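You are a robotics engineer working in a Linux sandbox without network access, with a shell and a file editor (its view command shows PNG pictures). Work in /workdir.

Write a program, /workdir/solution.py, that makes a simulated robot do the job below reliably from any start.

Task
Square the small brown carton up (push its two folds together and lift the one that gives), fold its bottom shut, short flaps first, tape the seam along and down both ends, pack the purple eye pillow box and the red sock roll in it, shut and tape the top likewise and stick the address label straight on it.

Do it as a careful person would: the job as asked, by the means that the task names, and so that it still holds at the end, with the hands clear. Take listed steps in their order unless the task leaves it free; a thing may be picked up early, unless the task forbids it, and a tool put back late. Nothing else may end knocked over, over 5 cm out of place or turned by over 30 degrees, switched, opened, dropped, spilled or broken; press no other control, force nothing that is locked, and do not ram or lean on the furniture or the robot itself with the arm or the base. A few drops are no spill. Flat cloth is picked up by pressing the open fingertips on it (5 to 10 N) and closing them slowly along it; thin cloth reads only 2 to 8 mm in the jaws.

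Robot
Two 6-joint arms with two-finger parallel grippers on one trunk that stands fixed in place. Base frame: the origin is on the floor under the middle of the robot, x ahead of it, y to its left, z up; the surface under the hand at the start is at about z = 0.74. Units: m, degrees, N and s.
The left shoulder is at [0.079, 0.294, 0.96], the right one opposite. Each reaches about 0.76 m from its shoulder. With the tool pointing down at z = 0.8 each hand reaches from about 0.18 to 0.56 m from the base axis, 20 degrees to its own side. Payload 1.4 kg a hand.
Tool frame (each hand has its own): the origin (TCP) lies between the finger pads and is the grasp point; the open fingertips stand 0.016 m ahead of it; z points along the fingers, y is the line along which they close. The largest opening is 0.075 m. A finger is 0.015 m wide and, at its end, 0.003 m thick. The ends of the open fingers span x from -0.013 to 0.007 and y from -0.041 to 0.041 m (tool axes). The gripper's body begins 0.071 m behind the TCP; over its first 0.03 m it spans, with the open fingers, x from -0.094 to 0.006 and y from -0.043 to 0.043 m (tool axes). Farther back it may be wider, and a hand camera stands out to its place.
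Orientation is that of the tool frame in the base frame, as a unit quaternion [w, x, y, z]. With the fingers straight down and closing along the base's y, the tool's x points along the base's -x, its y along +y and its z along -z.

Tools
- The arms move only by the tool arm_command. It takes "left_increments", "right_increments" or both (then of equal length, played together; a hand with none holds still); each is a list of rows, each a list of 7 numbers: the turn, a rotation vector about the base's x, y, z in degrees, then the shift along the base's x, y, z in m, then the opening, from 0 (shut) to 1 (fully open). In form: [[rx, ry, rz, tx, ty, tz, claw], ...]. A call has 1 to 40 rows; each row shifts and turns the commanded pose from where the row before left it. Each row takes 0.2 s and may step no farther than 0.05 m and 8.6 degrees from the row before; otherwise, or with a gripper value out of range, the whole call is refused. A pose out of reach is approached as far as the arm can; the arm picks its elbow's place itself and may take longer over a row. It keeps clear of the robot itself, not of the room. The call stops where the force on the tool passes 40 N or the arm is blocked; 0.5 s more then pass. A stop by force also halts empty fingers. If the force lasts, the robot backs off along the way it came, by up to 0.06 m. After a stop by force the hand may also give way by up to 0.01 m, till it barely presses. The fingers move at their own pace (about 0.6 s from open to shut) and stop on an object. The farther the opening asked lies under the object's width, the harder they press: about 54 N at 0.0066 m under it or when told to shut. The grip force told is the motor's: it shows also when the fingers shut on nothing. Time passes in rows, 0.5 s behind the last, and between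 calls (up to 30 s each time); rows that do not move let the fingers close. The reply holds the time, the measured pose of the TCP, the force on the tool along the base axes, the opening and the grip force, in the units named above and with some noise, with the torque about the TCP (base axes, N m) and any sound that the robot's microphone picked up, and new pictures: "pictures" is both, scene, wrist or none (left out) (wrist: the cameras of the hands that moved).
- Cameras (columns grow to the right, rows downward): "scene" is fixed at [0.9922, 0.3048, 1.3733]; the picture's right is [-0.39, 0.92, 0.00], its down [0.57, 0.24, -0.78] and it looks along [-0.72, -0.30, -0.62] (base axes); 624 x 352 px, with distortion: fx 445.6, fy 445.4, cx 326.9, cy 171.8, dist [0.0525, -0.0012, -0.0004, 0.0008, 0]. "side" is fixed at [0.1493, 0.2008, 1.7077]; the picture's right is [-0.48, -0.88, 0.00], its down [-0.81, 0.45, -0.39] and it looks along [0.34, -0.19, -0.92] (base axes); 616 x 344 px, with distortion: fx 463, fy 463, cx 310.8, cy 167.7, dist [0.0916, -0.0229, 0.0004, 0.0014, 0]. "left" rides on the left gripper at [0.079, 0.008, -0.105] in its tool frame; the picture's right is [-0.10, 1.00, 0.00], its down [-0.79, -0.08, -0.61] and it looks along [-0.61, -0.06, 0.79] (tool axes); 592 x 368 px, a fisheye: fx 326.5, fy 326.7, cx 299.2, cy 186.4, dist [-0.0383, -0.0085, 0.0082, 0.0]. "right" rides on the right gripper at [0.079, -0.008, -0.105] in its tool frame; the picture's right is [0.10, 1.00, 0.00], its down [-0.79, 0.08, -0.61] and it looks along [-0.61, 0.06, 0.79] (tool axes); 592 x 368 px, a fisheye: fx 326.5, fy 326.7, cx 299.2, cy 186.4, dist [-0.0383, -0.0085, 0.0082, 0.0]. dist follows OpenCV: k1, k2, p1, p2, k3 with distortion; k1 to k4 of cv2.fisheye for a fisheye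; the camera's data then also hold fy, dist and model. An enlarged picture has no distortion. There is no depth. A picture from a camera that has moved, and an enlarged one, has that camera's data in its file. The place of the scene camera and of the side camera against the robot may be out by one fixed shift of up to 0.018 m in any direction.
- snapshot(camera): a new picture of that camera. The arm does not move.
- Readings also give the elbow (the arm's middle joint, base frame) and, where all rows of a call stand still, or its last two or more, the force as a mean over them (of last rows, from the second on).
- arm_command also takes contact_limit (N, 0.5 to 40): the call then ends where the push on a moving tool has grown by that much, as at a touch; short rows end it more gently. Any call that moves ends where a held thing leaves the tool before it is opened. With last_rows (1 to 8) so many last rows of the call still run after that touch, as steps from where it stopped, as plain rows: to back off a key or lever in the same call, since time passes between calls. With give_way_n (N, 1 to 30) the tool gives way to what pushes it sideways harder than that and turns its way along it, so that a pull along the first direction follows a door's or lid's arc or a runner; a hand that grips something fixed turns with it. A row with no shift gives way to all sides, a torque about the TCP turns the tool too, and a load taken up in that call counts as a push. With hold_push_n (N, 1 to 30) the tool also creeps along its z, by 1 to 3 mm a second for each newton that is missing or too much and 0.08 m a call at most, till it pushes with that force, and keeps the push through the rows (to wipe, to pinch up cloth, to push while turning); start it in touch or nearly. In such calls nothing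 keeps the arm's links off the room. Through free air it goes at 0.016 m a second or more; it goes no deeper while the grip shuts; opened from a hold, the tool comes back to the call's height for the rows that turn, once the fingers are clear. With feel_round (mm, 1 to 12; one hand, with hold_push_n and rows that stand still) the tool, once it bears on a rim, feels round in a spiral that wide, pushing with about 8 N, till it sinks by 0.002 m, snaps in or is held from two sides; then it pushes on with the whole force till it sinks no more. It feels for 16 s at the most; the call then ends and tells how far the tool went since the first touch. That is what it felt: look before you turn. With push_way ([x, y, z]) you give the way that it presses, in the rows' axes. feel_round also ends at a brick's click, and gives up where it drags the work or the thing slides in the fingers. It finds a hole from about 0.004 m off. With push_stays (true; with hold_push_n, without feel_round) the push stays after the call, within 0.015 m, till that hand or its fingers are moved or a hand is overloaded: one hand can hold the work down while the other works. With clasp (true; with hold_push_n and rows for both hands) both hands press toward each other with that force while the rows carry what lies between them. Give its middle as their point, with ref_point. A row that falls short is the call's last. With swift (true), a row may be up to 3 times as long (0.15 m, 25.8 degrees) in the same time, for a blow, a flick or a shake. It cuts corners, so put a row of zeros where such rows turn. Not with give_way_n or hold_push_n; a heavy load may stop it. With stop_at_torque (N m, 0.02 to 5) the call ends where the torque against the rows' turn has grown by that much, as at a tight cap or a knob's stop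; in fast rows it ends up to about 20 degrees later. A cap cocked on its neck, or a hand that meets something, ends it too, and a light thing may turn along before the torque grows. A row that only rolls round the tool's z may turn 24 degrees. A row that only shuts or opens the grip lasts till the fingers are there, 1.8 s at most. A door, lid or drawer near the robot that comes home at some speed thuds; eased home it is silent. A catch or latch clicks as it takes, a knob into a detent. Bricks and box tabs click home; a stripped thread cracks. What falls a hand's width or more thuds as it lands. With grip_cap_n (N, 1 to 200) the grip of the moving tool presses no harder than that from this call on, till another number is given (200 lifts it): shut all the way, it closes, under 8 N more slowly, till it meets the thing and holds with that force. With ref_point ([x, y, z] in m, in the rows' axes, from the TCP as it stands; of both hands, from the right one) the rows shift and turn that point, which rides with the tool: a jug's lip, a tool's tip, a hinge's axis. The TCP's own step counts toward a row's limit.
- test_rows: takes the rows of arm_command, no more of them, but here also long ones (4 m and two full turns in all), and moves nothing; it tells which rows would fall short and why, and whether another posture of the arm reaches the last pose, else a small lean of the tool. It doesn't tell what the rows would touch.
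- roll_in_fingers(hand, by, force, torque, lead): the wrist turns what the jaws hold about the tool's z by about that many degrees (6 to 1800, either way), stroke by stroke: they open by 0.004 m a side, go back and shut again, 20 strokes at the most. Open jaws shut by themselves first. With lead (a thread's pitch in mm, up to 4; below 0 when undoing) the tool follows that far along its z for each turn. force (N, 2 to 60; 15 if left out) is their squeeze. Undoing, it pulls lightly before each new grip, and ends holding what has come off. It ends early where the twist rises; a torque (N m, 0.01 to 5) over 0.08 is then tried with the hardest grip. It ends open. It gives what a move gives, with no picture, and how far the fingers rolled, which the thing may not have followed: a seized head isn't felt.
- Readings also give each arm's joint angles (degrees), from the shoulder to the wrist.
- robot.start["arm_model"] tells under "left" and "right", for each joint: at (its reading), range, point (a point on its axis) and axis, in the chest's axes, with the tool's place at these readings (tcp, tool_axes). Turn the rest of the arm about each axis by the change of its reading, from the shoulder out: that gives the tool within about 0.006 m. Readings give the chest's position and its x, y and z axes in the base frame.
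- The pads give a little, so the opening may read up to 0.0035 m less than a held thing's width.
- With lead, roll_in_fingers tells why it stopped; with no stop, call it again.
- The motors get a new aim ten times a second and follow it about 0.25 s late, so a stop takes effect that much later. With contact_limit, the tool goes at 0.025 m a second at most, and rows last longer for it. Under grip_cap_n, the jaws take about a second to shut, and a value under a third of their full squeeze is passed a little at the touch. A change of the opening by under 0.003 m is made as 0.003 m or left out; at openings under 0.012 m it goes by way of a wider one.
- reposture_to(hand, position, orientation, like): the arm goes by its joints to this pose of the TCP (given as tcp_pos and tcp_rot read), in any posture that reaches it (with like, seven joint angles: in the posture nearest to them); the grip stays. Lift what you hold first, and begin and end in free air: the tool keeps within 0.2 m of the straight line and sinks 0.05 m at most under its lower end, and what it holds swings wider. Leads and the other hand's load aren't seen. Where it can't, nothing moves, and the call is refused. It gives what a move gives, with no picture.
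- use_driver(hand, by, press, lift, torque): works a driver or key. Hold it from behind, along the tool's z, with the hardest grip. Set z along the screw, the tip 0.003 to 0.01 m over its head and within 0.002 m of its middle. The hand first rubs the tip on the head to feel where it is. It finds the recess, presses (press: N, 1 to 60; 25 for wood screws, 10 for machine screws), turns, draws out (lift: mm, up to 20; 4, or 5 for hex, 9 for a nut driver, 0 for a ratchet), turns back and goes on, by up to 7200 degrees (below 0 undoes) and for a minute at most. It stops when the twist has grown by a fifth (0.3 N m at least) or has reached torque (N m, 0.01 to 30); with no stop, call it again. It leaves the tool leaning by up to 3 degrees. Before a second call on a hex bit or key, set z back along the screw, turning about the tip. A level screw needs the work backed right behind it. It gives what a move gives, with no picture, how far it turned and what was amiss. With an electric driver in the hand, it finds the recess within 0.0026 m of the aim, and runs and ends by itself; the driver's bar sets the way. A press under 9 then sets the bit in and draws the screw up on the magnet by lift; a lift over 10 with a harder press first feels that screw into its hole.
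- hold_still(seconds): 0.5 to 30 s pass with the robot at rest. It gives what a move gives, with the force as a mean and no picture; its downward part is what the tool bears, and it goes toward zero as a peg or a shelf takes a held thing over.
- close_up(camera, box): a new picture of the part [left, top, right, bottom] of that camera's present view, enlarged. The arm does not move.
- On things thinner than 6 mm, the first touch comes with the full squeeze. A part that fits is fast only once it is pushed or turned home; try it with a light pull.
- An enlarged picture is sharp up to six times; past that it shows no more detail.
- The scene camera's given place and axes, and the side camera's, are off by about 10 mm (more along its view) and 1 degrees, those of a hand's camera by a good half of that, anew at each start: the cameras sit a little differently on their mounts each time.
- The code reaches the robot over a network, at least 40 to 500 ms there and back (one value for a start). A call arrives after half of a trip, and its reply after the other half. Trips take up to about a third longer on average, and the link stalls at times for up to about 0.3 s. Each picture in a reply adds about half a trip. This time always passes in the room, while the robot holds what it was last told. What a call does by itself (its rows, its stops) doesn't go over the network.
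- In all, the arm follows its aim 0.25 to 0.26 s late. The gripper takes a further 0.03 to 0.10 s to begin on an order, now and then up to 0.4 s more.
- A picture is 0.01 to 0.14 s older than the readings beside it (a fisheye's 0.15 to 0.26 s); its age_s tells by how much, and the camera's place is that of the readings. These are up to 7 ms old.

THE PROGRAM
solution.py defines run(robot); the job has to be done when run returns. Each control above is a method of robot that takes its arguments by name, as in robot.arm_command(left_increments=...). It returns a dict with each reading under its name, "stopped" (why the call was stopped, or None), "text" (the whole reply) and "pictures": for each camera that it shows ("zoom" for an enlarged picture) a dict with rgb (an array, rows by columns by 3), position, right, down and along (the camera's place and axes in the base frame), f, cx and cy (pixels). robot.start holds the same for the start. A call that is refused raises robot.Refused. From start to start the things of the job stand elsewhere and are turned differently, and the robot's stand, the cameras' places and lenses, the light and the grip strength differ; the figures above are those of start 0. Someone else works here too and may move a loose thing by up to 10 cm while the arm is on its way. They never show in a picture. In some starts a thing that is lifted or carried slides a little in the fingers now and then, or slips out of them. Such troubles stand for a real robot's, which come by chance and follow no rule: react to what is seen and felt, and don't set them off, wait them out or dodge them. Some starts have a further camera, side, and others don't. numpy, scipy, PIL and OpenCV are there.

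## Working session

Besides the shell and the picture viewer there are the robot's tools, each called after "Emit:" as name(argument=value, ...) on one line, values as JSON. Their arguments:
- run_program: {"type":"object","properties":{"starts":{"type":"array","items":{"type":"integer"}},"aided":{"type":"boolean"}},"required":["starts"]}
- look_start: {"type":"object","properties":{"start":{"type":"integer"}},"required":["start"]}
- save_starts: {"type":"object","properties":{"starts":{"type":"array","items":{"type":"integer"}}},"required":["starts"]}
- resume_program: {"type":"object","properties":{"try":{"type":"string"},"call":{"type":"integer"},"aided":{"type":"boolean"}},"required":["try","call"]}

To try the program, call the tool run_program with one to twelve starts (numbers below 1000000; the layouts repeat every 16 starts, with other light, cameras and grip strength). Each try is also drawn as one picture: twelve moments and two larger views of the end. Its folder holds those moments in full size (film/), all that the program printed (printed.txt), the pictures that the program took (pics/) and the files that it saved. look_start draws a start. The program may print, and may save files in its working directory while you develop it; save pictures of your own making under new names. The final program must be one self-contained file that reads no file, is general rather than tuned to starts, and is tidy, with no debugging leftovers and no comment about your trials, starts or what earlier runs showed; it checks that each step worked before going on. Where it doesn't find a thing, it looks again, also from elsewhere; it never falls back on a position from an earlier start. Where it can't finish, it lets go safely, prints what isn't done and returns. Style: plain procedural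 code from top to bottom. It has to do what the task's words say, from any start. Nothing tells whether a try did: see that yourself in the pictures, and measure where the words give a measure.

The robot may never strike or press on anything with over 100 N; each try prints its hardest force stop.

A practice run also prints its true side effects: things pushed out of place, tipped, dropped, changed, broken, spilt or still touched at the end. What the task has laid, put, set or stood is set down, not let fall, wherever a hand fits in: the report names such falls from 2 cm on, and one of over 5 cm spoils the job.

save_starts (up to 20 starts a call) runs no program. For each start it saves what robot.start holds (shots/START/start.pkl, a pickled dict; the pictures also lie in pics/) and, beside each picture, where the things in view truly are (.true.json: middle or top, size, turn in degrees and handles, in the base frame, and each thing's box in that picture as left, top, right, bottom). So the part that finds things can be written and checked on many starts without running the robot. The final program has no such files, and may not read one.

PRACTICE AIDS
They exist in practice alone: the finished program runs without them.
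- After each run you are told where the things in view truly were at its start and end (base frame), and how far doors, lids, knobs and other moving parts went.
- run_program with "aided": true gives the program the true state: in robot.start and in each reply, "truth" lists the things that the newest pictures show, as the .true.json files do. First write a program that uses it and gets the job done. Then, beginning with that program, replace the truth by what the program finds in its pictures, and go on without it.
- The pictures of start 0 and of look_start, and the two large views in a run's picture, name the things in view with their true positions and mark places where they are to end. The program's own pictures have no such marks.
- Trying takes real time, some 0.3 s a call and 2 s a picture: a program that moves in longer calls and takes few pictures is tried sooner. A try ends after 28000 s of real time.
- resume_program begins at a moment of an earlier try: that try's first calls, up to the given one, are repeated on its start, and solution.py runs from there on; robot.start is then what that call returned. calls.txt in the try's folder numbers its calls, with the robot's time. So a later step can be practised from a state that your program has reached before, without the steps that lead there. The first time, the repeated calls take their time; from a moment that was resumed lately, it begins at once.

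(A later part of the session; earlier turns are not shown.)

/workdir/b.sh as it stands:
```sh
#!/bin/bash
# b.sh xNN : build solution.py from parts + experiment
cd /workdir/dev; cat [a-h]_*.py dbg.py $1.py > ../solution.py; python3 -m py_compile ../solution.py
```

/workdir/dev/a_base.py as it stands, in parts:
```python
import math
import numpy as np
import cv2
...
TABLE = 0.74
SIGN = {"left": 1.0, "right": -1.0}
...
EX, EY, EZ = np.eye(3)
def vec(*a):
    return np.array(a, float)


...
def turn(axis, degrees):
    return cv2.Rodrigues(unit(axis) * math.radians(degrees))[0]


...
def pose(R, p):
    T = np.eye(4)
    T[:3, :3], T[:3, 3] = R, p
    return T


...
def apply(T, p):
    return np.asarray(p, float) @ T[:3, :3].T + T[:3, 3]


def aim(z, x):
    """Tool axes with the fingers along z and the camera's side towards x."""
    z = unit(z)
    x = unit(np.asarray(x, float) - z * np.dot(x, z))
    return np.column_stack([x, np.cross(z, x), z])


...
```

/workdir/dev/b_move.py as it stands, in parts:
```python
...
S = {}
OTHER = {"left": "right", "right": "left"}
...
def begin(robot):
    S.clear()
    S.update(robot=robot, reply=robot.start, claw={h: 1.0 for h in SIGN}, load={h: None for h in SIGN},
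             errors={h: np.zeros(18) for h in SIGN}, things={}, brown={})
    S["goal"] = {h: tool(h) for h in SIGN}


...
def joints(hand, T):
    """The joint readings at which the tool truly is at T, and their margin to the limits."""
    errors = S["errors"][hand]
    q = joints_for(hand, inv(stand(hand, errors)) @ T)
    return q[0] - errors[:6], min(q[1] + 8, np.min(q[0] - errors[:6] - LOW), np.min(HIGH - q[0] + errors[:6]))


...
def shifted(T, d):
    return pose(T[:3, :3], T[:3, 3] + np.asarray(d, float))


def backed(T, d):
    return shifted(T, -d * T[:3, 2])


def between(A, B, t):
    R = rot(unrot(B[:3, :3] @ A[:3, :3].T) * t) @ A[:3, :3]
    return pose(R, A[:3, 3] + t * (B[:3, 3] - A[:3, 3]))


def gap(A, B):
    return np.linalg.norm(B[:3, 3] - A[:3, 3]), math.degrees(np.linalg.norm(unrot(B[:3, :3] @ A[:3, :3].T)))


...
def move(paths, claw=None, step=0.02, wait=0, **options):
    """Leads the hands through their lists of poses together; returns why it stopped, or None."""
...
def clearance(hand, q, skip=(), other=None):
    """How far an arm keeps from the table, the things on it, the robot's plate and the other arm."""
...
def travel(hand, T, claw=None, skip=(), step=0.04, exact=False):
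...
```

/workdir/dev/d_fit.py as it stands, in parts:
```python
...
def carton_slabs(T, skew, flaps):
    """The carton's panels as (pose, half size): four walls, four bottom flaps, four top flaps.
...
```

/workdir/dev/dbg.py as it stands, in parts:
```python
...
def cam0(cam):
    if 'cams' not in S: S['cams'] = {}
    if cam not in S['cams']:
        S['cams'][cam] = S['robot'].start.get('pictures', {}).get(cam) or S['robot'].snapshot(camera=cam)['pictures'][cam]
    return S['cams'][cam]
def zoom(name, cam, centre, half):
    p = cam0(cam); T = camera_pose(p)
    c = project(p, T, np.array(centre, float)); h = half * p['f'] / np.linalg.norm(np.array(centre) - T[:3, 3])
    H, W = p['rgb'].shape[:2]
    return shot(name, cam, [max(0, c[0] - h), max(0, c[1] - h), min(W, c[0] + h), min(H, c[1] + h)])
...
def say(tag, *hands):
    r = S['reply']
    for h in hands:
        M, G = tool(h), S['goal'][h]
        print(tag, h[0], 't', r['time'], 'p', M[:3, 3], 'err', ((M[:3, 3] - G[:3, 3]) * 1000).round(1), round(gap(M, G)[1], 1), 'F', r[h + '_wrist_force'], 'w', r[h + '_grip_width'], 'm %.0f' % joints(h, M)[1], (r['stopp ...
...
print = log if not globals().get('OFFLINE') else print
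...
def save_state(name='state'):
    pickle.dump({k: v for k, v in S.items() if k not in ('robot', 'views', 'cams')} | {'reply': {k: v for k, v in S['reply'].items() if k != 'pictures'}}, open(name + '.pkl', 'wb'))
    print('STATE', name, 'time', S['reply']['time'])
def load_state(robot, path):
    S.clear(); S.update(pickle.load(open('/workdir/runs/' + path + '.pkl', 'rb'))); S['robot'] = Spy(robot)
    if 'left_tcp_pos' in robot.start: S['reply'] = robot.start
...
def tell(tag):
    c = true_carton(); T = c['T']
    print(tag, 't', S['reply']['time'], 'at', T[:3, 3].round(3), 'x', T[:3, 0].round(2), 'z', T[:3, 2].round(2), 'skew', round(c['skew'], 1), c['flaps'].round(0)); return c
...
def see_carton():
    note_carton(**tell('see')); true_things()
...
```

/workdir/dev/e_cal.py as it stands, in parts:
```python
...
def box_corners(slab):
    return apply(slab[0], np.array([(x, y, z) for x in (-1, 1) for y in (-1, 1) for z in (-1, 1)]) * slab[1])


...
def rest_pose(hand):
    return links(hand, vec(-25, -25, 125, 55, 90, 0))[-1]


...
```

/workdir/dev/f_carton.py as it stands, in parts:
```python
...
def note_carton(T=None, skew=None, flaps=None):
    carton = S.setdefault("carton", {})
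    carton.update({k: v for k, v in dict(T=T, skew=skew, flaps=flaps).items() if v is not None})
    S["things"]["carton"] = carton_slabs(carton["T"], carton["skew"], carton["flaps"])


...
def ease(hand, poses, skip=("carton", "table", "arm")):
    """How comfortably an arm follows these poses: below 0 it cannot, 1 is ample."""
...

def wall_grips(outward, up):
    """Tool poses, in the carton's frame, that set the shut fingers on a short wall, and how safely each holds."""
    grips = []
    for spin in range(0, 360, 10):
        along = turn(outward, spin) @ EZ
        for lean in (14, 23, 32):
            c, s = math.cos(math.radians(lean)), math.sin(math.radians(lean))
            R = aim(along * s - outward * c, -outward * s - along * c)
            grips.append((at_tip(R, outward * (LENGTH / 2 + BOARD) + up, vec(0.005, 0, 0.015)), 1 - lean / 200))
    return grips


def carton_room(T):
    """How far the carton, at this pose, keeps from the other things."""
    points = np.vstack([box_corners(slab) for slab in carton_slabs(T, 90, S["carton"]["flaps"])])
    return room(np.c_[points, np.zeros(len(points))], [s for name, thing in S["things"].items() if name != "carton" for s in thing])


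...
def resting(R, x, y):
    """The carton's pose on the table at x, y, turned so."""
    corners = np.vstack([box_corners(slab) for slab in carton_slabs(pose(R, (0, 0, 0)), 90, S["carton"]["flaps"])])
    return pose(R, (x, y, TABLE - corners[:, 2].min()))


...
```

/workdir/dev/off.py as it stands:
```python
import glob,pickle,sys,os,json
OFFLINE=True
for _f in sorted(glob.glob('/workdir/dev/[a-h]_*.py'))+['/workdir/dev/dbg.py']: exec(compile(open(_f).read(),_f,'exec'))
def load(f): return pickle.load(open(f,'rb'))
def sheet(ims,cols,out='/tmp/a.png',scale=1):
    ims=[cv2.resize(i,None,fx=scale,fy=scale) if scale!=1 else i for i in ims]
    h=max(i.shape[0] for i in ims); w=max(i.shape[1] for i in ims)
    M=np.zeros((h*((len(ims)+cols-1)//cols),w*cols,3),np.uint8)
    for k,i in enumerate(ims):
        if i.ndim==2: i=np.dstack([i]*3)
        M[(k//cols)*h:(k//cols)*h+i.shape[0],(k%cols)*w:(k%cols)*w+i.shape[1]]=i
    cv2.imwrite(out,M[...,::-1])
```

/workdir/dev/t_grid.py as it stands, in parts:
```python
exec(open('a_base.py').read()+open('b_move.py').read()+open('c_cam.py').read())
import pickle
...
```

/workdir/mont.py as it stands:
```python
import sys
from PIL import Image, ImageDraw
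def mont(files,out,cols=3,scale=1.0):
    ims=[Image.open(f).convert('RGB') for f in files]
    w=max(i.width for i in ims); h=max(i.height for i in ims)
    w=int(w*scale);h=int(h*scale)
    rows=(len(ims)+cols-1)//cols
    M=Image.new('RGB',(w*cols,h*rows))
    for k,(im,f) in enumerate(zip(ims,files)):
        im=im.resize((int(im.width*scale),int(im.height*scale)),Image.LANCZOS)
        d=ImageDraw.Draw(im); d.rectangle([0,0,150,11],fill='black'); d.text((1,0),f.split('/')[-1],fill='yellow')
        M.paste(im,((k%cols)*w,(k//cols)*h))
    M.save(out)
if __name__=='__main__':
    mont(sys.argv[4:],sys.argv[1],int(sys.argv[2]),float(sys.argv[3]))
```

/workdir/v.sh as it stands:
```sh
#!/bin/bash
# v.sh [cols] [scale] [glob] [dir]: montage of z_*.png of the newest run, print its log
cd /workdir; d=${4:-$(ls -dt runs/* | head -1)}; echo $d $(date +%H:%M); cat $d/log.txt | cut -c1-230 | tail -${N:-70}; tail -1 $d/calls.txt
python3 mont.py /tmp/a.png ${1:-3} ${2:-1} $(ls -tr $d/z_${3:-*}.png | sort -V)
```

```bash
cd /workdir/dev; cat > t14.py <<'E'
from off import *
import itertools
begin(type('R',(),{'start':load('/workdir/shots/0/start.pkl')}))
def flap_grip(k,side,slant,roll,bend):
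    fl=np.zeros(8); fl[k]=bend
    F,half=carton_slabs(np.eye(4),90,fl)[4+k]
    a=math.radians(slant); z=vec(math.sin(a),0,-math.cos(a))
    return F@pose(aim(z,roll*np.cross(EY,z)),(side,0,0.008))
L=[(0.44,0.01,0),(0.48,-0.01,-10),(0.38,0.13,1),(0.43,0.14,-24),(0.55,0.17,-19),(0.42,0.06,8),(0.37,0.18,0),(0.4,0.05,14),(0.47,0.12,21),(0.39,0.04,20),(0.4,0.16,-6),(0.32,0.04,10)]
note_carton(np.eye(4),90,np.zeros(8)); S['things'].clear(); S['things']['x']=[(pose(np.eye(3),(2,0,0)),vec(.1,.1,.1))]
for x,y,yaw in L:
    A=resting(turn(EZ,yaw)@np.column_stack([EY,EZ,EX]),x,y); out=[]
    for hand in SIGN:
      for k in (2,1,3):
        best=(-99,)
        for ey in (45,0,-45):
          B=resting(turn(EZ,ey)@turn(EY,90)@np.column_stack([EY,EZ,EX]),min(x,0.46),y-0.07)
          for slant,roll,side in itertools.product(range(-60,61,15),(1,-1),(-0.04,0,0.04) if k==2 else (0,)):
            for b0 in (0,-20) if k==2 else (0,):
              T0=A@flap_grip(k,side,slant,roll,b0); q0,m0=joints(hand,T0)
              if m0<5: continue
              q1,m1=joints(hand,backed(T0,0.06)); m0=min(m0,m1)
              if m0<5 or clearance(hand,q1,('arm',))<0.005: continue
              for b1 in (0,25):
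                q,m=joints(hand,B@flap_grip(k,side,slant,roll,b1))
                best=max(best,(round(min(m,m0,25)-abs(b0)/5-(ey!=45)*5-b1/10),ey,slant,roll,side,b0,b1))
        if best[0]>0: out.append((hand[0],k)+best)
    print((x,y,yaw),out)
E
python3 t14.py
```

```text
(0.44, 0.01, 0) [('l', 2, 12, 0, 30, 1, 0.04, -20, 25), ('l', 1, 2, 45, -30, 1, 0, 0, 0), ('r', 2, 16, -45, -30, -1, -0.04, -20, 0)]
(0.48, -0.01, -10) [('l', 2, 13, 45, 60, 1, 0.04, -20, 0), ('r', 2, 16, -45, -30, -1, 0, -20, 0)]
(0.38, 0.13, 1) [('r', 2, 3, 45, -45, 1, 0, -20, 25)]
(0.43, 0.14, -24) [('l', 2, 7, 0, 30, -1, -0.04, -20, 0), ('l', 1, 1, 45, -30, 1, 0, 0, 0), ('r', 2, 16, 0, -60, -1, 0.04, -20, 0)]
(0.55, 0.17, -19) [('l', 2, 14, -45, -30, 1, 0.04, -20, 25), ('l', 1, 5, 45, -15, 1, 0, 0, 0), ('r', 2, 20, -45, -30, -1, 0.04, 0, 0)]
(0.42, 0.06, 8) [('l', 2, 18, 45, 30, 1, 0.04, -20, 0), ('r', 2, 17, 45, 0, -1, 0, -20, 25)]
(0.37, 0.18, 0) []
(0.4, 0.05, 14) [('l', 2, 12, 45, 15, 1, 0, -20, 25), ('r', 2, 12, 45, 15, -1, 0.04, -20, 25)]
(0.47, 0.12, 21) [('l', 2, 21, 45, 30, 1, 0.04, -20, 0), ('r', 2, 16, 0, -60, -1, 0.04, -20, 0)]
(0.39, 0.04, 20) [('l', 2, 19, 45, 30, 1, 0.04, -20, 0), ('l', 3, 12, 45, 45, 1, 0, 0, 25), ('r', 2, 14, 45, 15, -1, 0.04, -20, 25), ('r', 3, 2, -45, 30, -1, 0, 0, 0)]
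(0.4, 0.16, -6) [('l', 2, 6, 0, -15, 1, 0, -20, 25)]
(0.32, 0.04, 10) []
```

```bash
cd /workdir/dev; python3 - <<'E'
s=open('f_carton.py').read()
a=s.index('def wall_grips')
s=s[:a]+'''def flap_grip(k, side, slant, roll, bend):
    """The tool's pose, in the carton's frame, with flap k between the jaws and bent by that much."""
    flaps = np.zeros(8)
    flaps[k] = bend
    z = turn(EY, slant) @ -EZ
    return carton_slabs(np.eye(4), 90, flaps)[4 + k][0] @ pose(aim(z, roll * np.cross(EY, z)), (side, 0, 0.008))


def heading(R):
    """How far the carton's length is turned from across the robot."""
    return math.degrees(math.atan2(-R[0, 0] * np.sign(R[1, 0]), abs(R[1, 0])))


def tipping_way(A, yaw, x, y):
    """The carton's poses as it is tipped away from the robot by a quarter turn, to end at x, y."""
    square = (turn(EZ, -heading(A)) @ A[:3, :3]).round()
    way = []
    for t in np.linspace(0, 1, 7):
        R = turn(EZ, heading(A) + t * (yaw - heading(A))) @ turn(EY, 90 * t) @ square
        way.append(shifted(resting(R, *(A[:2, 3] + t * ((x, y) - A[:2, 3]))), 0.012 * (0 < t < 1) * EZ))
    return way


def plan_stand_up(ends):
    """The hand and its poses that best stand the lying carton up by its upper flap, at one of the ends."""
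    A, things, claws = S["carton"]["T"], dict(S["things"]), dict(S["claw"])
    k = 4 * int(A[0, 2] < 0) + 2 * int(A[2, 1] > 0)
    S["things"]["carton"] = [slab for n, slab in enumerate(things["carton"]) if n != 4 + k]
    S["claw"].update(left=0.8, right=0.8)
    ways = [(tipping_way(A, *end), worth) for end, worth in ends]
    ways = [(way, worth) for way, worth in ways if min(carton_room(T) for T in way[1:]) > 0.01]
    best = (-1, None, None, None)
    for hand, slant, roll, side in itertools.product(SIGN, range(-60, 61, 15), (1, -1), (-0.035, 0, 0.035)):
        grips = {bend: flap_grip(k, side, slant, roll, bend) for bend in (-36, -24, -12, 0, 12, 24)}
        for first in (-12, -24, -36):
            start = ease(hand, [backed(A @ grips[first], 0.06), A @ grips[first]], ("arm",)) + first / 200
            for (way, worth), last in itertools.product(ways, (0, 24)):
                poses = [T @ grips[bend] for T, bend in zip(way, (first, min(0, first + 12), min(0, first + 24), 0, 0, last // 2, last))]
                if start + worth - last / 300 > best[0] and joints(hand, poses[-1])[1] > 6:
                    rating = min(start, ease(hand, poses + [backed(poses[-1], 0.05)], ("carton", "arm"))) + worth - last / 300
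                    best = max(best, (rating, hand, poses, way, (slant, roll, side, first, last)), key=lambda b: b[0])
    S["things"], S["claw"] = things, claws
    return best


def stand_up(ends):
    rating, hand, poses, way, how = plan_stand_up(ends)
    print("stand up", rating, hand, how, heading(way[-1]), way[-1][:3, 3])
    travel(OTHER[hand], rest_pose(OTHER[hand]))
    travel(hand, backed(poses[0], 0.07), 0.8, exact=True)
    move({hand: poses[0]}, step=0.01)
    move({}, {hand: 0.0}, wait=3)
    tell("pinched"); say("", hand)
    for T in poses[1:]:
        move({hand: T}, step=0.012)
        tell("way"); say("", hand)
    move({}, {hand: 0.6}, wait=2)
    move({hand: backed(poses[-1], 0.07)})
    note_carton(way[-1], 90)


'''+s[a:]
open('f_carton.py','w').write(s)
s=open('a_base.py').read()
s=s.replace("import math\n","import itertools\nimport math\n",1)
open('a_base.py','w').write(s)
E
cat > x22.py <<'E'
def run(robot):
    load_state(robot,'019_start0/state'); cam0('scene'); S['mat']=(0.44,-0.062); see_carton()
    t=time.time(); stand_up([((45,0.43,-0.03),0),((20,0.43,-0.03),-0.2),((0,0.43,-0.03),-0.3)]); print(time.time()-t); see_carton(); save_state(); zoom(0,'scene',S['carton']['T'][:3,3],0.3)
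E
cd ..; ./b.sh x22
```

```text
(no output)
```

Emit:
resume_program(try="019_start0", call=61, aided=true)

```text
start 0: the program ran to its end; ended at 164 s after 35 calls; force stops 0; side effects: mail carton back bottom is still touched; picture: runs/035_start0/film.png
truly, at the start (base frame, m): small brown carton middle [0.44, 0.015, 0.742], turned -90.0 degrees; purple eye pillow box middle [0.338, 0.28, 0.758], turned -84.0 degrees; small brown carton inside top [0.395, 0.015, 0.818], turned -90.0 degrees; red sock roll middle [0.37, -0.32, 0.76], turned -86.0 degrees; address label middle [0.52, 0.305, 0.815], turned -90.0 degrees; small brown carton back bottom flap middle [0.351, -0.135, 0.751], turned to 0.0 degrees (shut 90.0, open 0.0); small brown carton back wall middle [0.44, -0.135, 0.751], turned to 178.0 degrees (shut 90.0, open 0.0); small brown carton front bottom flap middle [0.351, 0.015, 0.742], turned to 0.0 degrees (shut 90.0, open 0.0); small brown carton left bottom flap middle [0.355, 0.05, 0.748], turned to 0.0 degrees (shut 90.0, open 0.0); small brown carton left wall middle [0.44, 0.05, 0.748], turned to 2.0 degrees (shut 90.0, open 0.0); label feeder middle [0.546, 0.305, 0.777], turned -90.0 degrees; small brown carton back top flap middle [0.529, -0.135, 0.751], turned to 0.0 degrees (shut 90.0, open 0.0); small brown carton right top flap middle [0.525, -0.17, 0.744], turned to -0.0 degrees (shut 90.0, open 0.0); small brown carton left top flap middle [0.525, 0.05, 0.748], turned to 0.0 degrees (shut 90.0, open 0.0); small brown carton front top flap middle [0.529, 0.015, 0.742], turned to 0.0 degrees (shut 90.0, open 0.0); red tape gun middle [0.459, -0.448, 0.769], turned 5.0 degrees
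truly, at the end (base frame, m): small brown carton middle [0.395, -0.011, 0.835], turned -71.0 degrees; purple eye pillow box middle [0.338, 0.28, 0.758], turned -84.0 degrees; small brown carton inside top [0.423, -0.001, 0.919], turned -71.0 degrees; red sock roll middle [0.37, -0.32, 0.76], turned -86.0 degrees; address label middle [0.52, 0.305, 0.815], turned -90.0 degrees; small brown carton back bottom flap middle [0.458, -0.022, 1.0], turned to 1.6 degrees (shut 90.0, open 0.0); small brown carton right bottom flap middle [0.437, -0.131, 0.948], turned to -0.5 degrees (shut 90.0, open 0.0); small brown carton back wall middle [0.513, -0.003, 0.933], turned to 101.7 degrees (shut 90.0, open 0.0); small brown carton right wall middle [0.49, -0.113, 0.884], turned to 78.3 degrees (shut 90.0, open 0.0); small brown carton front bottom flap middle [0.34, -0.029, 0.903], turned to 0.3 degrees (shut 90.0, open 0.0); small brown carton back top flap middle [0.568, 0.016, 0.865], turned to 0.0 degrees (shut 90.0, open 0.0); small brown carton left bottom flap middle [0.366, 0.082, 0.949], turned to 0.0 degrees (shut 90.0, open 0.0); small brown carton right top flap middle [0.542, -0.095, 0.819], turned to 0.0 degrees (shut 90.0, open 0.0); small brown carton left wall middle [0.419, 0.099, 0.884], turned to 78.3 degrees (shut 90.0, open 0.0); small brown carton front top flap middle [0.451, 0.008, 0.769], turned to 2.6 degrees (shut 90.0, open 0.0); small brown carton left top flap middle [0.471, 0.117, 0.82], turned to 0.5 degrees (shut 90.0, open 0.0)
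truly, parts that move: small brown carton back bottom flap turns from 90 (shut) to 0 (open) degrees: 0 at the start, -14.4 to 15.7 on the way, 1.6 at the end; small brown carton back wall turns from 90 (shut) to 0 (open) degrees: 178 at the start, 89.4 to 178 on the way, 101.7 at the end; small brown carton front bottom flap turns from 90 (shut) to 0 (open) degrees: 0 at the start, 0 to 0.3 on the way, 0.3 at the end; small brown carton left bottom flap turns from 90 (shut) to 0 (open) degrees: 0 at the start, 0 to 0 on the way, 0 at the end; small brown carton left wall turns from 90 (shut) to 0 (open) degrees: 2 at the start, 2 to 90.6 on the way, 78.3 at the end; small brown carton back top flap turns from 90 (shut) to 0 (open) degrees: 0 at the start, 0 to 0 on the way, 0 at the end; small brown carton right top flap turns from 90 (shut) to 0 (open) degrees: -0 at the start, -0 to -0 on the way, 0 at the end; small brown carton left top flap turns from 90 (shut) to 0 (open) degrees: 0 at the start, 0 to 1.3 on the way, 0.5 at the end
```

```bash
cd /workdir; ./v.sh 1 1 2>/dev/null
```

```text
runs/035_start0 22:03
see t 129.7 at [0.435 0.021 0.819] x [ 0.01  1.   -0.  ] z [ 1.   -0.01 -0.  ] skew 90.5 [ 0. -0.  0. -0.  0.  1.  0. -0.]
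stand up 0.6339057005475374 right (15, -1, 0.035, -24, 24) 20.0 [ 0.43   -0.03    0.8668]
pinched t 146.3 at [0.464 0.028 0.822] x [ 0.01  1.   -0.  ] z [ 1.   -0.01 -0.07] skew 86.7 [  0.  -0. -14.  -0.   4.   1.   0.   0.]
 r t 146.3 p [ 0.3428 -0.0165  0.9246] err [ 1.  -2.8 10.7] 1.7 F [-1.3, -2.2, 2.5] w 0.0031 m 37 
way t 148.7 at [0.46  0.026 0.848] x [-0.05  1.    0.  ] z [ 0.95  0.05 -0.31] skew 85.4 [ 0. -0. -8. -0.  4.  1.  0.  0.]
 r t 148.7 p [ 0.3653 -0.0283  0.9692] err [-0.6 -1.9  0.5] 0.8 F [-0.3, 0.3, -3.3] w 0.0027 m 41 
way t 150.7 at [0.467 0.021 0.863] x [-0.11  0.99 -0.  ] z [ 0.89  0.1  -0.44] skew 85.4 [ 0. -0. -4. -0.  3.  1.  0.  0.]
 r t 150.7 p [ 0.3921 -0.037   0.9927] err [ 0.1 -1.1 -5.5] 0.8 F [-0.6, -0.5, -4.1] w 0.0024 m 47 
way t 153.0 at [0.46  0.016 0.881] x [-0.17  0.99  0.01] z [ 0.74  0.13 -0.66] skew 85.3 [ 0. -0. -4. -0.  3.  1.  0.  0.]
 r t 153.0 p [ 0.4245 -0.0416  1.0247] err [ 0.  -0.1  4.9] 1.0 F [-3.5, -3.4, -3.5] w 0.0024 m 52 
way t 155.2 at [0.466 0.015 0.885] x [-0.22  0.97 -0.  ] z [ 0.6   0.14 -0.79] skew 83.5 [ 0. -0. -5. -0.  3.  1.  0.  0.]
 r t 155.2 p [ 0.4634 -0.0407  1.037 ] err [ 6.2  2.3 13.8] 3.0 F [-4.1, -3.7, -3.6] w 0.0024 m 42 
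way t 157.1 at [0.477 0.017 0.884] x [-0.27  0.96 -0.  ] z [ 0.48  0.14 -0.86] skew 80.7 [ 0. -0.  2. -0.  7.  1.  0.  0.]
 r t 157.1 p [ 0.4902 -0.0419  1.0306] err [11.   1.7 26. ] 5.2 F [-6.7, -3.9, -0.8] w 0.0024 m 40 
way t 159.3 at [0.495 0.023 0.88 ] x [-0.32  0.95  0.  ] z [ 0.31  0.1  -0.95] skew 78.9 [ 0.  0. 16. -0. 11.  0.  0.  0.]
 r t 159.3 p [ 0.522 -0.035  1.014] err [25.5  8.  54.5] 10.9 F [-1.8, -2.4, 5.8] w 0.0024 m 38 
35.979368686676025
see t 162.8 at [0.45  0.008 0.885] x [-0.32  0.95  0.  ] z [ 0.62  0.21 -0.76] skew 78.3 [ 0.  0.  2. -0.  3.  0.  0.  0.]
STATE state time 162.8
96 163.5 s close_up
```

View /workdir/runs/035_start0/film.png

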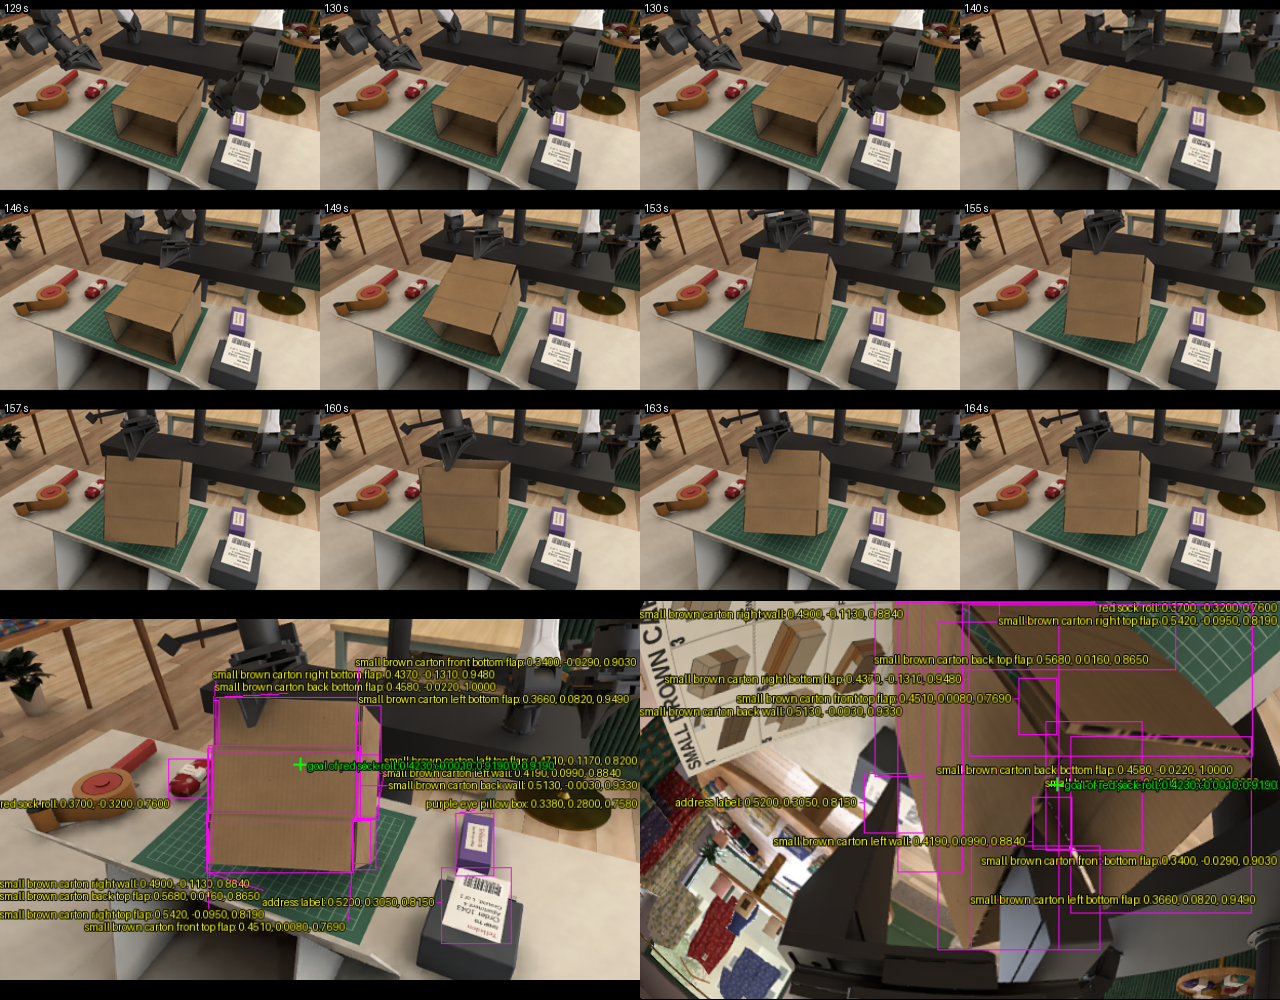

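```bash
cd /workdir/dev; python3 - <<'E'
s=open('f_carton.py').read()
a=s.index('def flap_grip'); b=s.index('def wall_grips')
s=s[:a]+'''def flap_grip(k, side, slant, roll):
    """The tool's pose, in the carton's frame, with the open flap k between the jaws."""
    z = turn(EY, slant) @ -EZ
    return carton_slabs(np.eye(4), 90, np.zeros(8))[4 + k][0] @ pose(aim(z, roll * np.cross(EY, z)), (side, 0, 0.008))


def heading(R):
    """How far the carton's length is turned from across the robot."""
    return math.degrees(math.atan2(-R[0, 0] * np.sign(R[1, 0]), abs(R[1, 0])))


def carton_corners(T):
    return np.vstack([box_corners(slab) for slab in carton_slabs(T, 90, S["carton"]["flaps"])])


def tilted(T, degrees):
    """The resting carton tipped over its far edge, or, below 0, over its near one."""
    ahead = turn(EZ, heading(T)) @ EX
    edge = T[:3, 3] * (1, 1, 0) + TABLE * EZ + ahead * np.sign(degrees) * ((carton_corners(T) - T[:3, 3]) @ ahead * np.sign(degrees)).max()
    return pose(np.eye(3), edge) @ pose(turn(np.cross(EZ, ahead), degrees), (0, 0, 0)) @ pose(np.eye(3), -edge) @ T


def through_air(A, B, rise=0.035):
    """The carton's poses from A to B, lifted clear of the table in between."""
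    n = max(2, math.ceil(gap(A, B)[1] / 15))
    way = []
    for t in np.linspace(0, 1, n + 1):
        level = between(turn_about(A, -heading(A)), turn_about(B, -heading(B)), t)
        T = turn_about(level, heading(A) + t * (heading(B) - heading(A)))
        way.append(shifted(resting(T[:3, :3], *T[:2, 3]), rise * EZ))
    return [A] + way + [B]


def turn_about(T, yaw):
    return pose(turn(EZ, yaw) @ T[:3, :3], T[:3, 3])


def plan_stand_up(ends):
    """The hand and its poses that best stand the lying carton up by its upper flap, at one of the ends."""
    A, things, claws = S["carton"]["T"], dict(S["things"]), dict(S["claw"])
    k = 4 * int(A[0, 2] < 0) + 2 * int(A[2, 1] > 0)
    S["things"]["carton"] = [slab for n, slab in enumerate(things["carton"]) if n != 4 + k]
    S["claw"].update(left=1.0, right=1.0)
    square = turn(EY, 90) @ turn_about(A, -heading(A))[:3, :3].round()
    best = (-1, None, None, None, None)
    for pitch in (22, 36):
        arc = [tilted(A, a) for a in np.linspace(0.01, pitch, 4)]
        ways = []
        for (yaw, x, y), worth in ends:
            B = resting(turn(EZ, yaw) @ square, x, y)
            way = through_air(arc[-1], tilted(B, -10))
            if min(carton_room(T) for T in arc[2:] + way + [B]) > 0.01:
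                ways.append((way, B, worth))
        for hand, slant, roll, side in itertools.product(SIGN, range(-60, 61, 15), (1, -1), (-0.035, 0, 0.035)):
            K = flap_grip(k, side, slant, roll)
            held, rim = arc[-1] @ K, apply(K, (0, 0, -0.03 / math.cos(math.radians(slant))))
            up = held[:3, 1] * np.sign(held[2, 1])
            hook = [shifted(held, apply(T, rim) - apply(arc[-1], rim) + up * rise) for T, rise in zip(arc, (0.015, 0.03, 0.03, 0.03))]
            hook = [backed(hook[0], 0.075)] + hook
            start = ease(hand, hook[:2], ("arm",)) - pitch / 300
            for way, B, worth in ways:
                if start + worth > best[0] and joints(hand, B @ K)[1] > 6:
                    poses = [T @ K for T in way]
                    poses = [pose(between(P, B @ K, t ** 3)[:3, :3], P[:3, 3]) for P, t in zip(poses, np.linspace(0, 1, len(poses)))] + [B @ K]
                    rating = min(start, ease(hand, hook[2:] + poses + [backed(B @ K, 0.06)], ("carton", "arm"))) + worth
                    best = max(best, (rating, hand, hook, poses, B, (slant, roll, side, pitch)), key=lambda b: b[0])
    S["things"], S["claw"] = things, claws
    return best


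def stand_up(ends):
    rating, hand, hook, poses, B, how = plan_stand_up(ends)
    print("stand up", rating, hand, how, heading(B), B[:3, 3])
    travel(OTHER[hand], rest_pose(OTHER[hand]))
    travel(hand, hook[0], 1.0, exact=True)
    move({hand: hook[1]}, step=0.01)
    tell("in"); say("", hand)
    move({hand: hook[2:]}, step=0.01)
    tell("hooked"); say("", hand)
    move({hand: poses[0]}, {hand: 0.0}, step=0.01, wait=2)
    tell("pinched"); say("", hand)
    for T in poses[1:]:
        move({hand: T}, step=0.012)
        tell("way"); say("", hand)
    move({}, {hand: 0.6}, wait=2)
    move({hand: backed(poses[-1], 0.07)})
    note_carton(B, 90)


'''+s[b:]
open('f_carton.py','w').write(s)
E
cd ..; ./b.sh x22
```

```text
(no output)
```

Emit:
resume_program(try="019_start0", call=61, aided=true)

```text
start 0: the program crashed; ended at 131 s after 3 calls; force stops 0; side effects: none; picture: runs/036_start0/film.png
truly, at the start (base frame, m): small brown carton middle [0.44, 0.015, 0.742], turned -90.0 degrees; purple eye pillow box middle [0.338, 0.28, 0.758], turned -84.0 degrees; small brown carton inside top [0.395, 0.015, 0.818], turned -90.0 degrees; red sock roll middle [0.37, -0.32, 0.76], turned -86.0 degrees; address label middle [0.52, 0.305, 0.815], turned -90.0 degrees; small brown carton back bottom flap middle [0.351, -0.135, 0.751], turned to 0.0 degrees (shut 90.0, open 0.0); small brown carton back wall middle [0.44, -0.135, 0.751], turned to 178.0 degrees (shut 90.0, open 0.0); small brown carton front bottom flap middle [0.351, 0.015, 0.742], turned to 0.0 degrees (shut 90.0, open 0.0); small brown carton left bottom flap middle [0.355, 0.05, 0.748], turned to 0.0 degrees (shut 90.0, open 0.0); small brown carton left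 wall middle [0.44, 0.05, 0.748], turned to 2.0 degrees (shut 90.0, open 0.0); label feeder middle [0.546, 0.305, 0.777], turned -90.0 degrees; small brown carton back top flap middle [0.529, -0.135, 0.751], turned to 0.0 degrees (shut 90.0, open 0.0); small brown carton right top flap middle [0.525, -0.17, 0.744], turned to -0.0 degrees (shut 90.0, open 0.0); small brown carton left top flap middle [0.525, 0.05, 0.748], turned to 0.0 degrees (shut 90.0, open 0.0); small brown carton front top flap middle [0.529, 0.015, 0.742], turned to 0.0 degrees (shut 90.0, open 0.0); red tape gun middle [0.459, -0.448, 0.769], turned 5.0 degrees
truly, at the end (base frame, m): small brown carton middle [0.435, 0.021, 0.742], turned -90.0 degrees; purple eye pillow box middle [0.338, 0.28, 0.758], turned -84.0 degrees; small brown carton inside top [0.39, 0.021, 0.818], turned -90.0 degrees; red sock roll middle [0.37, -0.32, 0.76], turned -86.0 degrees; address label middle [0.52, 0.305, 0.815], turned -90.0 degrees; small brown carton left wall middle [0.435, 0.133, 0.819], turned to 90.5 degrees (shut 90.0, open 0.0); small brown carton left bottom flap middle [0.351, 0.134, 0.819], turned to -0.0 degrees (shut 90.0, open 0.0); small brown carton left top flap middle [0.52, 0.132, 0.819], turned to 1.3 degrees (shut 90.0, open 0.0); small brown carton right wall middle [0.434, -0.09, 0.819], turned to 90.5 degrees (shut 90.0, open 0.0); small brown carton back wall middle [0.435, 0.022, 0.895], turned to 89.5 degrees (shut 90.0, open 0.0); small brown carton right bottom flap middle [0.349, -0.09, 0.819], turned to -0.0 degrees (shut 90.0, open 0.0); small brown carton right top flap middle [0.519, -0.091, 0.819], turned to -0.0 degrees (shut 90.0, open 0.0); small brown carton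 back bottom flap middle [0.346, 0.023, 0.895], turned to 0.0 degrees (shut 90.0, open 0.0); small brown carton back top flap middle [0.524, 0.022, 0.895], turned to 0.0 degrees (shut 90.0, open 0.0); label feeder middle [0.546, 0.305, 0.777], turned -90.0 degrees; small brown carton front bottom flap middle [0.346, 0.021, 0.742], turned to 0.3 degrees (shut 90.0, open 0.0)
truly, parts that move: small brown carton back bottom flap turns from 90 (shut) to 0 (open) degrees: 0 at the start, 0 to 0 on the way, 0 at the end; small brown carton back wall turns from 90 (shut) to 0 (open) degrees: 178 at the start, 89.5 to 178 on the way, 89.5 at the end; small brown carton front bottom flap turns from 90 (shut) to 0 (open) degrees: 0 at the start, 0 to 0.3 on the way, 0.3 at the end; small brown carton left bottom flap turns from 90 (shut) to 0 (open) degrees: 0 at the start, 0 to 0 on the way, -0 at the end; small brown carton left wall turns from 90 (shut) to 0 (open) degrees: 2 at the start, 2 to 90.5 on the way, 90.5 at the end; small brown carton back top flap turns from 90 (shut) to 0 (open) degrees: 0 at the start, 0 to 0 on the way, 0 at the end; small brown carton right top flap turns from 90 (shut) to 0 (open) degrees: -0 at the start, -0 to -0 on the way, -0 at the end; small brown carton left top flap turns from 90 (shut) to 0 (open) degrees: 0 at the start, 0 to 1.3 on the way, 1.3 at the end
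Traceback (most recent call last):
  File "solution.py", line 1228, in run
    t=time.time(); stand_up([((45,0.43,-0.03),0),((20,0.43,-0.03),-0.2),((0,0.43,-0.03),-0.3)]); print(time.time()-t); see_carton(); save_state(); zoom(0,'scene',S['carton']['T'][:3,3],0.3)
                   ~~~~~~~~^^^^^^^^^^^^^^^^^^^^^^^^^^^^^^^^^^^^^^^^^^^^^^^^^^^^^^^^^^^^^^^^^^^^
  File "solution.py", line 957, in stand_up
    rating, hand, hook, poses, B, how = plan_stand_up(ends)
    ^^^^^^^^^^^^^^^^^^^^^^^^^^^^^^^^^
ValueError: not enough values to unpack (expected 6, got 5)
```

```bash
cd /workdir; ./v.sh 1 1 2>/dev/null
```

```text
runs/036_start0 22:04
see t 129.7 at [0.435 0.021 0.819] x [ 0.01  1.   -0.  ] z [ 1.   -0.01 -0.  ] skew 90.5 [ 0. -0.  0. -0.  0.  1.  0. -0.]
64 130.5 s snapshot
```

```bash
cd /workdir/dev; cat > t15.py <<'E'
from off import *
S.update(load('/workdir/runs/030_start0/state.pkl'))
A=S['carton']['T']
for n,t in S['things'].items():
    if n!='carton': print(n,t[0][0][:3,3],t[0][0][:3,0],t[0][1])
for a in (0.01,12,22,36): print(a,carton_room(tilted(A,a)),carton_corners(tilted(A,a)).min(0),carton_corners(tilted(A,a)).max(0))
square = turn(EY, 90) @ turn_about(A, -heading(A))[:3, :3].round()
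B=resting(turn(EZ,20)@square,0.43,-0.03)
for T in through_air(tilted(A,22),tilted(B,-10)): print(round(carton_room(T),3),T[:3,3],T[:3,2])
E
python3 t15.py
```

```text
leaflet [0.66 0.02 0.87] [ 0.9511  0.     -0.309 ] [0.04 0.35 0.15]
box [0.338 0.28  0.758] [ 0.1045 -0.9945  0.    ] [0.026  0.0625 0.018 ]
sock [ 0.37 -0.32  0.76] [ 0.0698 -0.9976  0.    ] [0.026 0.058 0.02 ]
gun [ 0.459 -0.448  0.769] [0.9962 0.0872 0.    ] [0.1535 0.0625 0.029 ]
feeder [0.546 0.305 0.777] [ 0. -1.  0.] [0.06   0.059  0.0375]
label [0.52  0.305 0.815] [ 0. -1.  0.] [0.038 0.057 0.002]
0.01 0.013442327152650384 [ 0.3075 -0.0934  0.7402] [0.5623 0.135  0.8973]
12 0.01325544201060794 [ 0.3132 -0.0935  0.7402] [0.5949 0.135  0.9466]
22 0.0018507503405028186 [ 0.3262 -0.0936  0.7402] [0.6211 0.1349 0.9808]
36 -0.03575447368383111 [ 0.3563 -0.0938  0.7402] [0.6546 0.1347 1.0163]
0.002 [0.4736 0.0206 0.8605] [ 0.927  -0.0051 -0.3749]
0.013 [0.4736 0.0206 0.8953] [ 0.927  -0.0051 -0.3749]
0.013 [0.4605 0.0089 0.9106] [ 0.831   0.0544 -0.5536]
0.016 [ 0.4474 -0.0028  0.9203] [ 0.6979  0.0957 -0.7097]
0.025 [ 0.4344 -0.0145  0.9241] [ 0.5357  0.1126 -0.8368]
0.038 [ 0.4213 -0.0262  0.9217] [ 0.3539  0.101  -0.9298]
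0.054 [ 0.4082 -0.0379  0.9135] [ 0.1632  0.0594 -0.9848]
0.044 [ 0.4082 -0.0379  0.8785] [ 0.1632  0.0594 -0.9848]
```

```bash
cd /workdir/dev; sed -i 's/best = (-1, None, None, None, None)/best = (-1, None, None, None, None, None)/; s/for pitch in (22, 36):/for pitch in (18, 26, 34):/' f_carton.py
cat >> dbg.py <<'E'
def dev_leaflet(): S['things']['leaflet']=[(pose(turn(EY,20),(S['mat'][0]+0.245,S['mat'][1],0.87)),vec(0.012,0.3,0.145))]; S['things'].pop('clutter',None)
E
sed -i "s/; see_carton()$/; dev_leaflet(); see_carton()/" x22.py; cat x22.py; cd ..; ./b.sh x22
```

```text
def run(robot):
    load_state(robot,'019_start0/state'); cam0('scene'); S['mat']=(0.44,-0.062); dev_leaflet(); see_carton()
    t=time.time(); stand_up([((45,0.43,-0.03),0),((20,0.43,-0.03),-0.2),((0,0.43,-0.03),-0.3)]); print(time.time()-t); see_carton(); save_state(); zoom(0,'scene',S['carton']['T'][:3,3],0.3)
```

Emit:
resume_program(try="019_start0", call=61, aided=true)

```text
start 0: the program ran to its end; ended at 171 s after 44 calls; force stops 0; side effects: none; picture: runs/037_start0/film.png
truly, at the start (base frame, m): small brown carton middle [0.44, 0.015, 0.742], turned -90.0 degrees; purple eye pillow box middle [0.338, 0.28, 0.758], turned -84.0 degrees; small brown carton inside top [0.395, 0.015, 0.818], turned -90.0 degrees; red sock roll middle [0.37, -0.32, 0.76], turned -86.0 degrees; address label middle [0.52, 0.305, 0.815], turned -90.0 degrees; small brown carton back bottom flap middle [0.351, -0.135, 0.751], turned to 0.0 degrees (shut 90.0, open 0.0); small brown carton back wall middle [0.44, -0.135, 0.751], turned to 178.0 degrees (shut 90.0, open 0.0); small brown carton front bottom flap middle [0.351, 0.015, 0.742], turned to 0.0 degrees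 (shut 90.0, open 0.0); small brown carton left bottom flap middle [0.355, 0.05, 0.748], turned to 0.0 degrees (shut 90.0, open 0.0); small brown carton left wall middle [0.44, 0.05, 0.748], turned to 2.0 degrees (shut 90.0, open 0.0); label feeder middle [0.546, 0.305, 0.777], turned -90.0 degrees; small brown carton back top flap middle [0.529, -0.135, 0.751], turned to 0.0 degrees (shut 90.0, open 0.0); small brown carton right top flap middle [0.525, -0.17, 0.744], turned to -0.0 degrees (shut 90.0, open 0.0); small brown carton left top flap middle [0.525, 0.05, 0.748], turned to 0.0 degrees (shut 90.0, open 0.0); small brown carton front top flap middle [0.529, 0.015, 0.742], turned to 0.0 degrees (shut 90.0, open 0.0); red tape gun middle [0.459, -0.448, 0.769], turned 5.0 degrees
truly, at the end (base frame, m): small brown carton middle [0.359, -0.096, 0.866], turned -43.0 degrees; purple eye pillow box middle [0.338, 0.28, 0.758], turned -84.0 degrees; small brown carton inside top [0.412, -0.04, 0.911], turned -43.0 degrees; red sock roll middle [0.37, -0.32, 0.76], turned -86.0 degrees; address label middle [0.52, 0.305, 0.815], turned -90.0 degrees; small brown carton back bottom flap middle [0.47, 0.011, 0.955], turned to 0.1 degrees (shut 90.0, open 0.0); small brown carton left bottom flap middle [0.333, 0.034, 0.951], turned to -0.0 degrees (shut 90.0, open 0.0); small brown carton back wall middle [0.47, 0.011, 0.866], turned to 93.0 degrees (shut 90.0, open 0.0); small brown carton right bottom flap middle [0.496, -0.119, 0.951], turned to -0.0 degrees (shut 90.0, open 0.0); small brown carton front bottom flap middle [0.359, -0.095, 0.955], turned to 0.3 degrees (shut 90.0, open 0.0); small brown carton left wall middle [0.333, 0.034, 0.866], turned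 to 87.0 degrees (shut 90.0, open 0.0); small brown carton right wall middle [0.496, -0.119, 0.866], turned to 87.0 degrees (shut 90.0, open 0.0); small brown carton back top flap middle [0.469, 0.01, 0.778], turned to 1.8 degrees (shut 90.0, open 0.0); small brown carton left top flap middle [0.334, 0.034, 0.782], turned to 1.3 degrees (shut 90.0, open 0.0); small brown carton right top flap middle [0.496, -0.119, 0.782], turned to -0.0 degrees (shut 90.0, open 0.0); small brown carton front top flap middle [0.36, -0.095, 0.778], turned to 1.4 degrees (shut 90.0, open 0.0)
truly, parts that move: small brown carton back bottom flap turns from 90 (shut) to 0 (open) degrees: 0 at the start, -1.5 to 6.8 on the way, 0.1 at the end; small brown carton back wall turns from 90 (shut) to 0 (open) degrees: 178 at the start, 89.5 to 178 on the way, 93 at the end; small brown carton front bottom flap turns from 90 (shut) to 0 (open) degrees: 0 at the start, 0 to 0.3 on the way, 0.3 at the end; small brown carton left bottom flap turns from 90 (shut) to 0 (open) degrees: 0 at the start, 0 to 0 on the way, -0 at the end; small brown carton left wall turns from 90 (shut) to 0 (open) degrees: 2 at the start, 2 to 90.5 on the way, 87 at the end; small brown carton back top flap turns from 90 (shut) to 0 (open) degrees: 0 at the start, 0 to 4.1 on the way, 1.8 at the end; small brown carton right top flap turns from 90 (shut) to 0 (open) degrees: -0 at the start, -0 to -0 on the way, -0 at the end; small brown carton left top flap turns from 90 (shut) to 0 (open) degrees: 0 at the start, 0 to 1.3 on the way, 1.3 at the end
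```

```bash
cd /workdir; ./v.sh 1 1 2>/dev/null
```

```text
runs/037_start0 22:06
see t 129.7 at [0.435 0.021 0.819] x [ 0.01  1.   -0.  ] z [ 1.   -0.01 -0.  ] skew 90.5 [ 0. -0.  0. -0.  0.  1.  0. -0.]
stand up 0.7029509381558661 left (-30, 1, 0, 34) 45.0 [ 0.43   -0.03    0.8668]
in t 142.3 at [0.435 0.021 0.819] x [ 0.01  1.   -0.  ] z [ 1.   -0.01  0.  ] skew 90.5 [ 0. -0.  0. -0.  0.  1.  0. -0.]
 l t 142.3 p [0.3364 0.0237 0.8901] err [-5.1  2.4 -1.1] 0.6 F [-4.0, 3.2, 1.8] w 0.0751 m 28 
hooked t 147.5 at [0.5   0.022 0.873] x [ 0.01  1.   -0.  ] z [ 0.84 -0.01 -0.54] skew 89.0 [ 0. -0. -0. -0.  1.  1.  0. -0.]
 l t 147.5 p [0.4764 0.0201 1.0178] err [-3.7 -0.5 -0.9] 0.5 F [-4.3, 2.6, -1.4] w 0.0751 m 50 
pinched t 149.7 at [0.522 0.028 0.873] x [ 0.03  1.   -0.01] z [ 0.83 -0.03 -0.56] skew 86.6 [ 0. -0.  1. -0.  3.  1.  0. -0.]
 l t 149.7 p [0.4664 0.0207 0.9959] err [ 3. -0.  2.] 1.3 F [2.4, -2.0, 1.3] w 0.0027 m 50 
way t 151.5 at [0.512 0.034 0.881] x [0.03 1.   0.02] z [ 0.82 -0.01 -0.57] skew 87.0 [ 0. -0. -1. -0.  1.  1.  0. -0.]
 l t 151.5 p [0.4608 0.0248 1.0084] err [ -2.5   4.1 -20.4] 2.5 F [-1.0, 0.3, -4.1] w 0.0027 m 50 
way t 153.6 at [0.491 0.017 0.902] x [-0.13  0.99 -0.02] z [ 0.71  0.09 -0.69] skew 87.0 [ 0. -0. -1. -0.  1.  1.  0. -0.]
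 l t 153.6 p [0.4613 0.0069 1.034 ] err [-4.1  2.5 -7.2] 0.8 F [-4.6, 5.7, -3.4] w 0.0027 m 63 
way t 155.9 at [0.469 0.003 0.907] x [-0.32  0.95 -0.03] z [ 0.56  0.16 -0.81] skew 87.0 [ 0. -0. -1. -0.  1.  1.  0. -0.]
 l t 155.9 p [ 0.4641 -0.0032  1.0423] err [-3.4  2.5 -4.5] 0.5 F [-5.9, 6.7, -5.5] w 0.0027 m 46 
way t 158.2 at [ 0.444 -0.017  0.91 ] x [-0.48  0.87 -0.03] z [ 0.38  0.18 -0.91] skew 87.0 [ 0. -0. -1. -0.  1.  1.  0. -0.]
 l t 158.2 p [ 0.4641 -0.0094  1.0442] err [-3.5  0.5 -1.2] 1.2 F [-1.0, 0.6, -2.5] w 0.0027 m 28 
way t 160.3 at [ 0.424 -0.034  0.908] x [-0.62  0.78 -0.03] z [ 0.22  0.13 -0.97] skew 87.0 [ 0. -0. -1. -0.  1.  1.  0. -0.]
 l t 160.3 p [ 0.4611 -0.0084  1.036 ] err [-2.8  0.7 -1.1] 1.1 F [-5.2, 4.3, -5.2] w 0.0027 m 19 
way t 162.1 at [ 0.404 -0.044  0.889] x [-0.7   0.71  0.  ] z [ 0.08  0.08 -0.99] skew 87.0 [ 0. -0. -2. -0.  1.  1.  0. -0.]
 l t 162.1 p [ 0.4535 -0.0044  1.0089] err [ -1.7   0.4 -13.2] 2.5 F [-0.5, 0.0, -3.6] w 0.0027 m 20 
way t 164.0 at [ 0.398 -0.05   0.867] x [-0.71  0.71 -0.01] z [ 0.01 -0.   -1.  ] skew 87.0 [ 0. -0.  2. -0.  2.  1.  0. -0.]
 l t 164.0 p [ 0.4536 -0.0021  0.9793] err [-1.5  2.7 -7.8] 2.2 F [7.8, -4.8, 3.9] w 0.0027 m 29 
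way t 166.0 at [ 0.416 -0.034  0.875] x [-0.71  0.7  -0.  ] z [-0.09 -0.09 -0.99] skew 87.0 [ 0. -0.  7. -0.  2.  1.  4. -0.]
 l t 166.0 p [0.4785 0.0203 0.9755] err [-5.8 -3.9 12. ] 0.9 F [5.5, -4.8, 8.8] w 0.0027 m 32 
46.150744915008545
see t 170.0 at [ 0.412 -0.04   0.866] x [-0.73  0.68 -0.  ] z [ 0. -0. -1.] skew 87.0 [ 0. -0.  0. -0.  1.  1.  2. -0.]
STATE state time 170.0
105 170.8 s close_up
```

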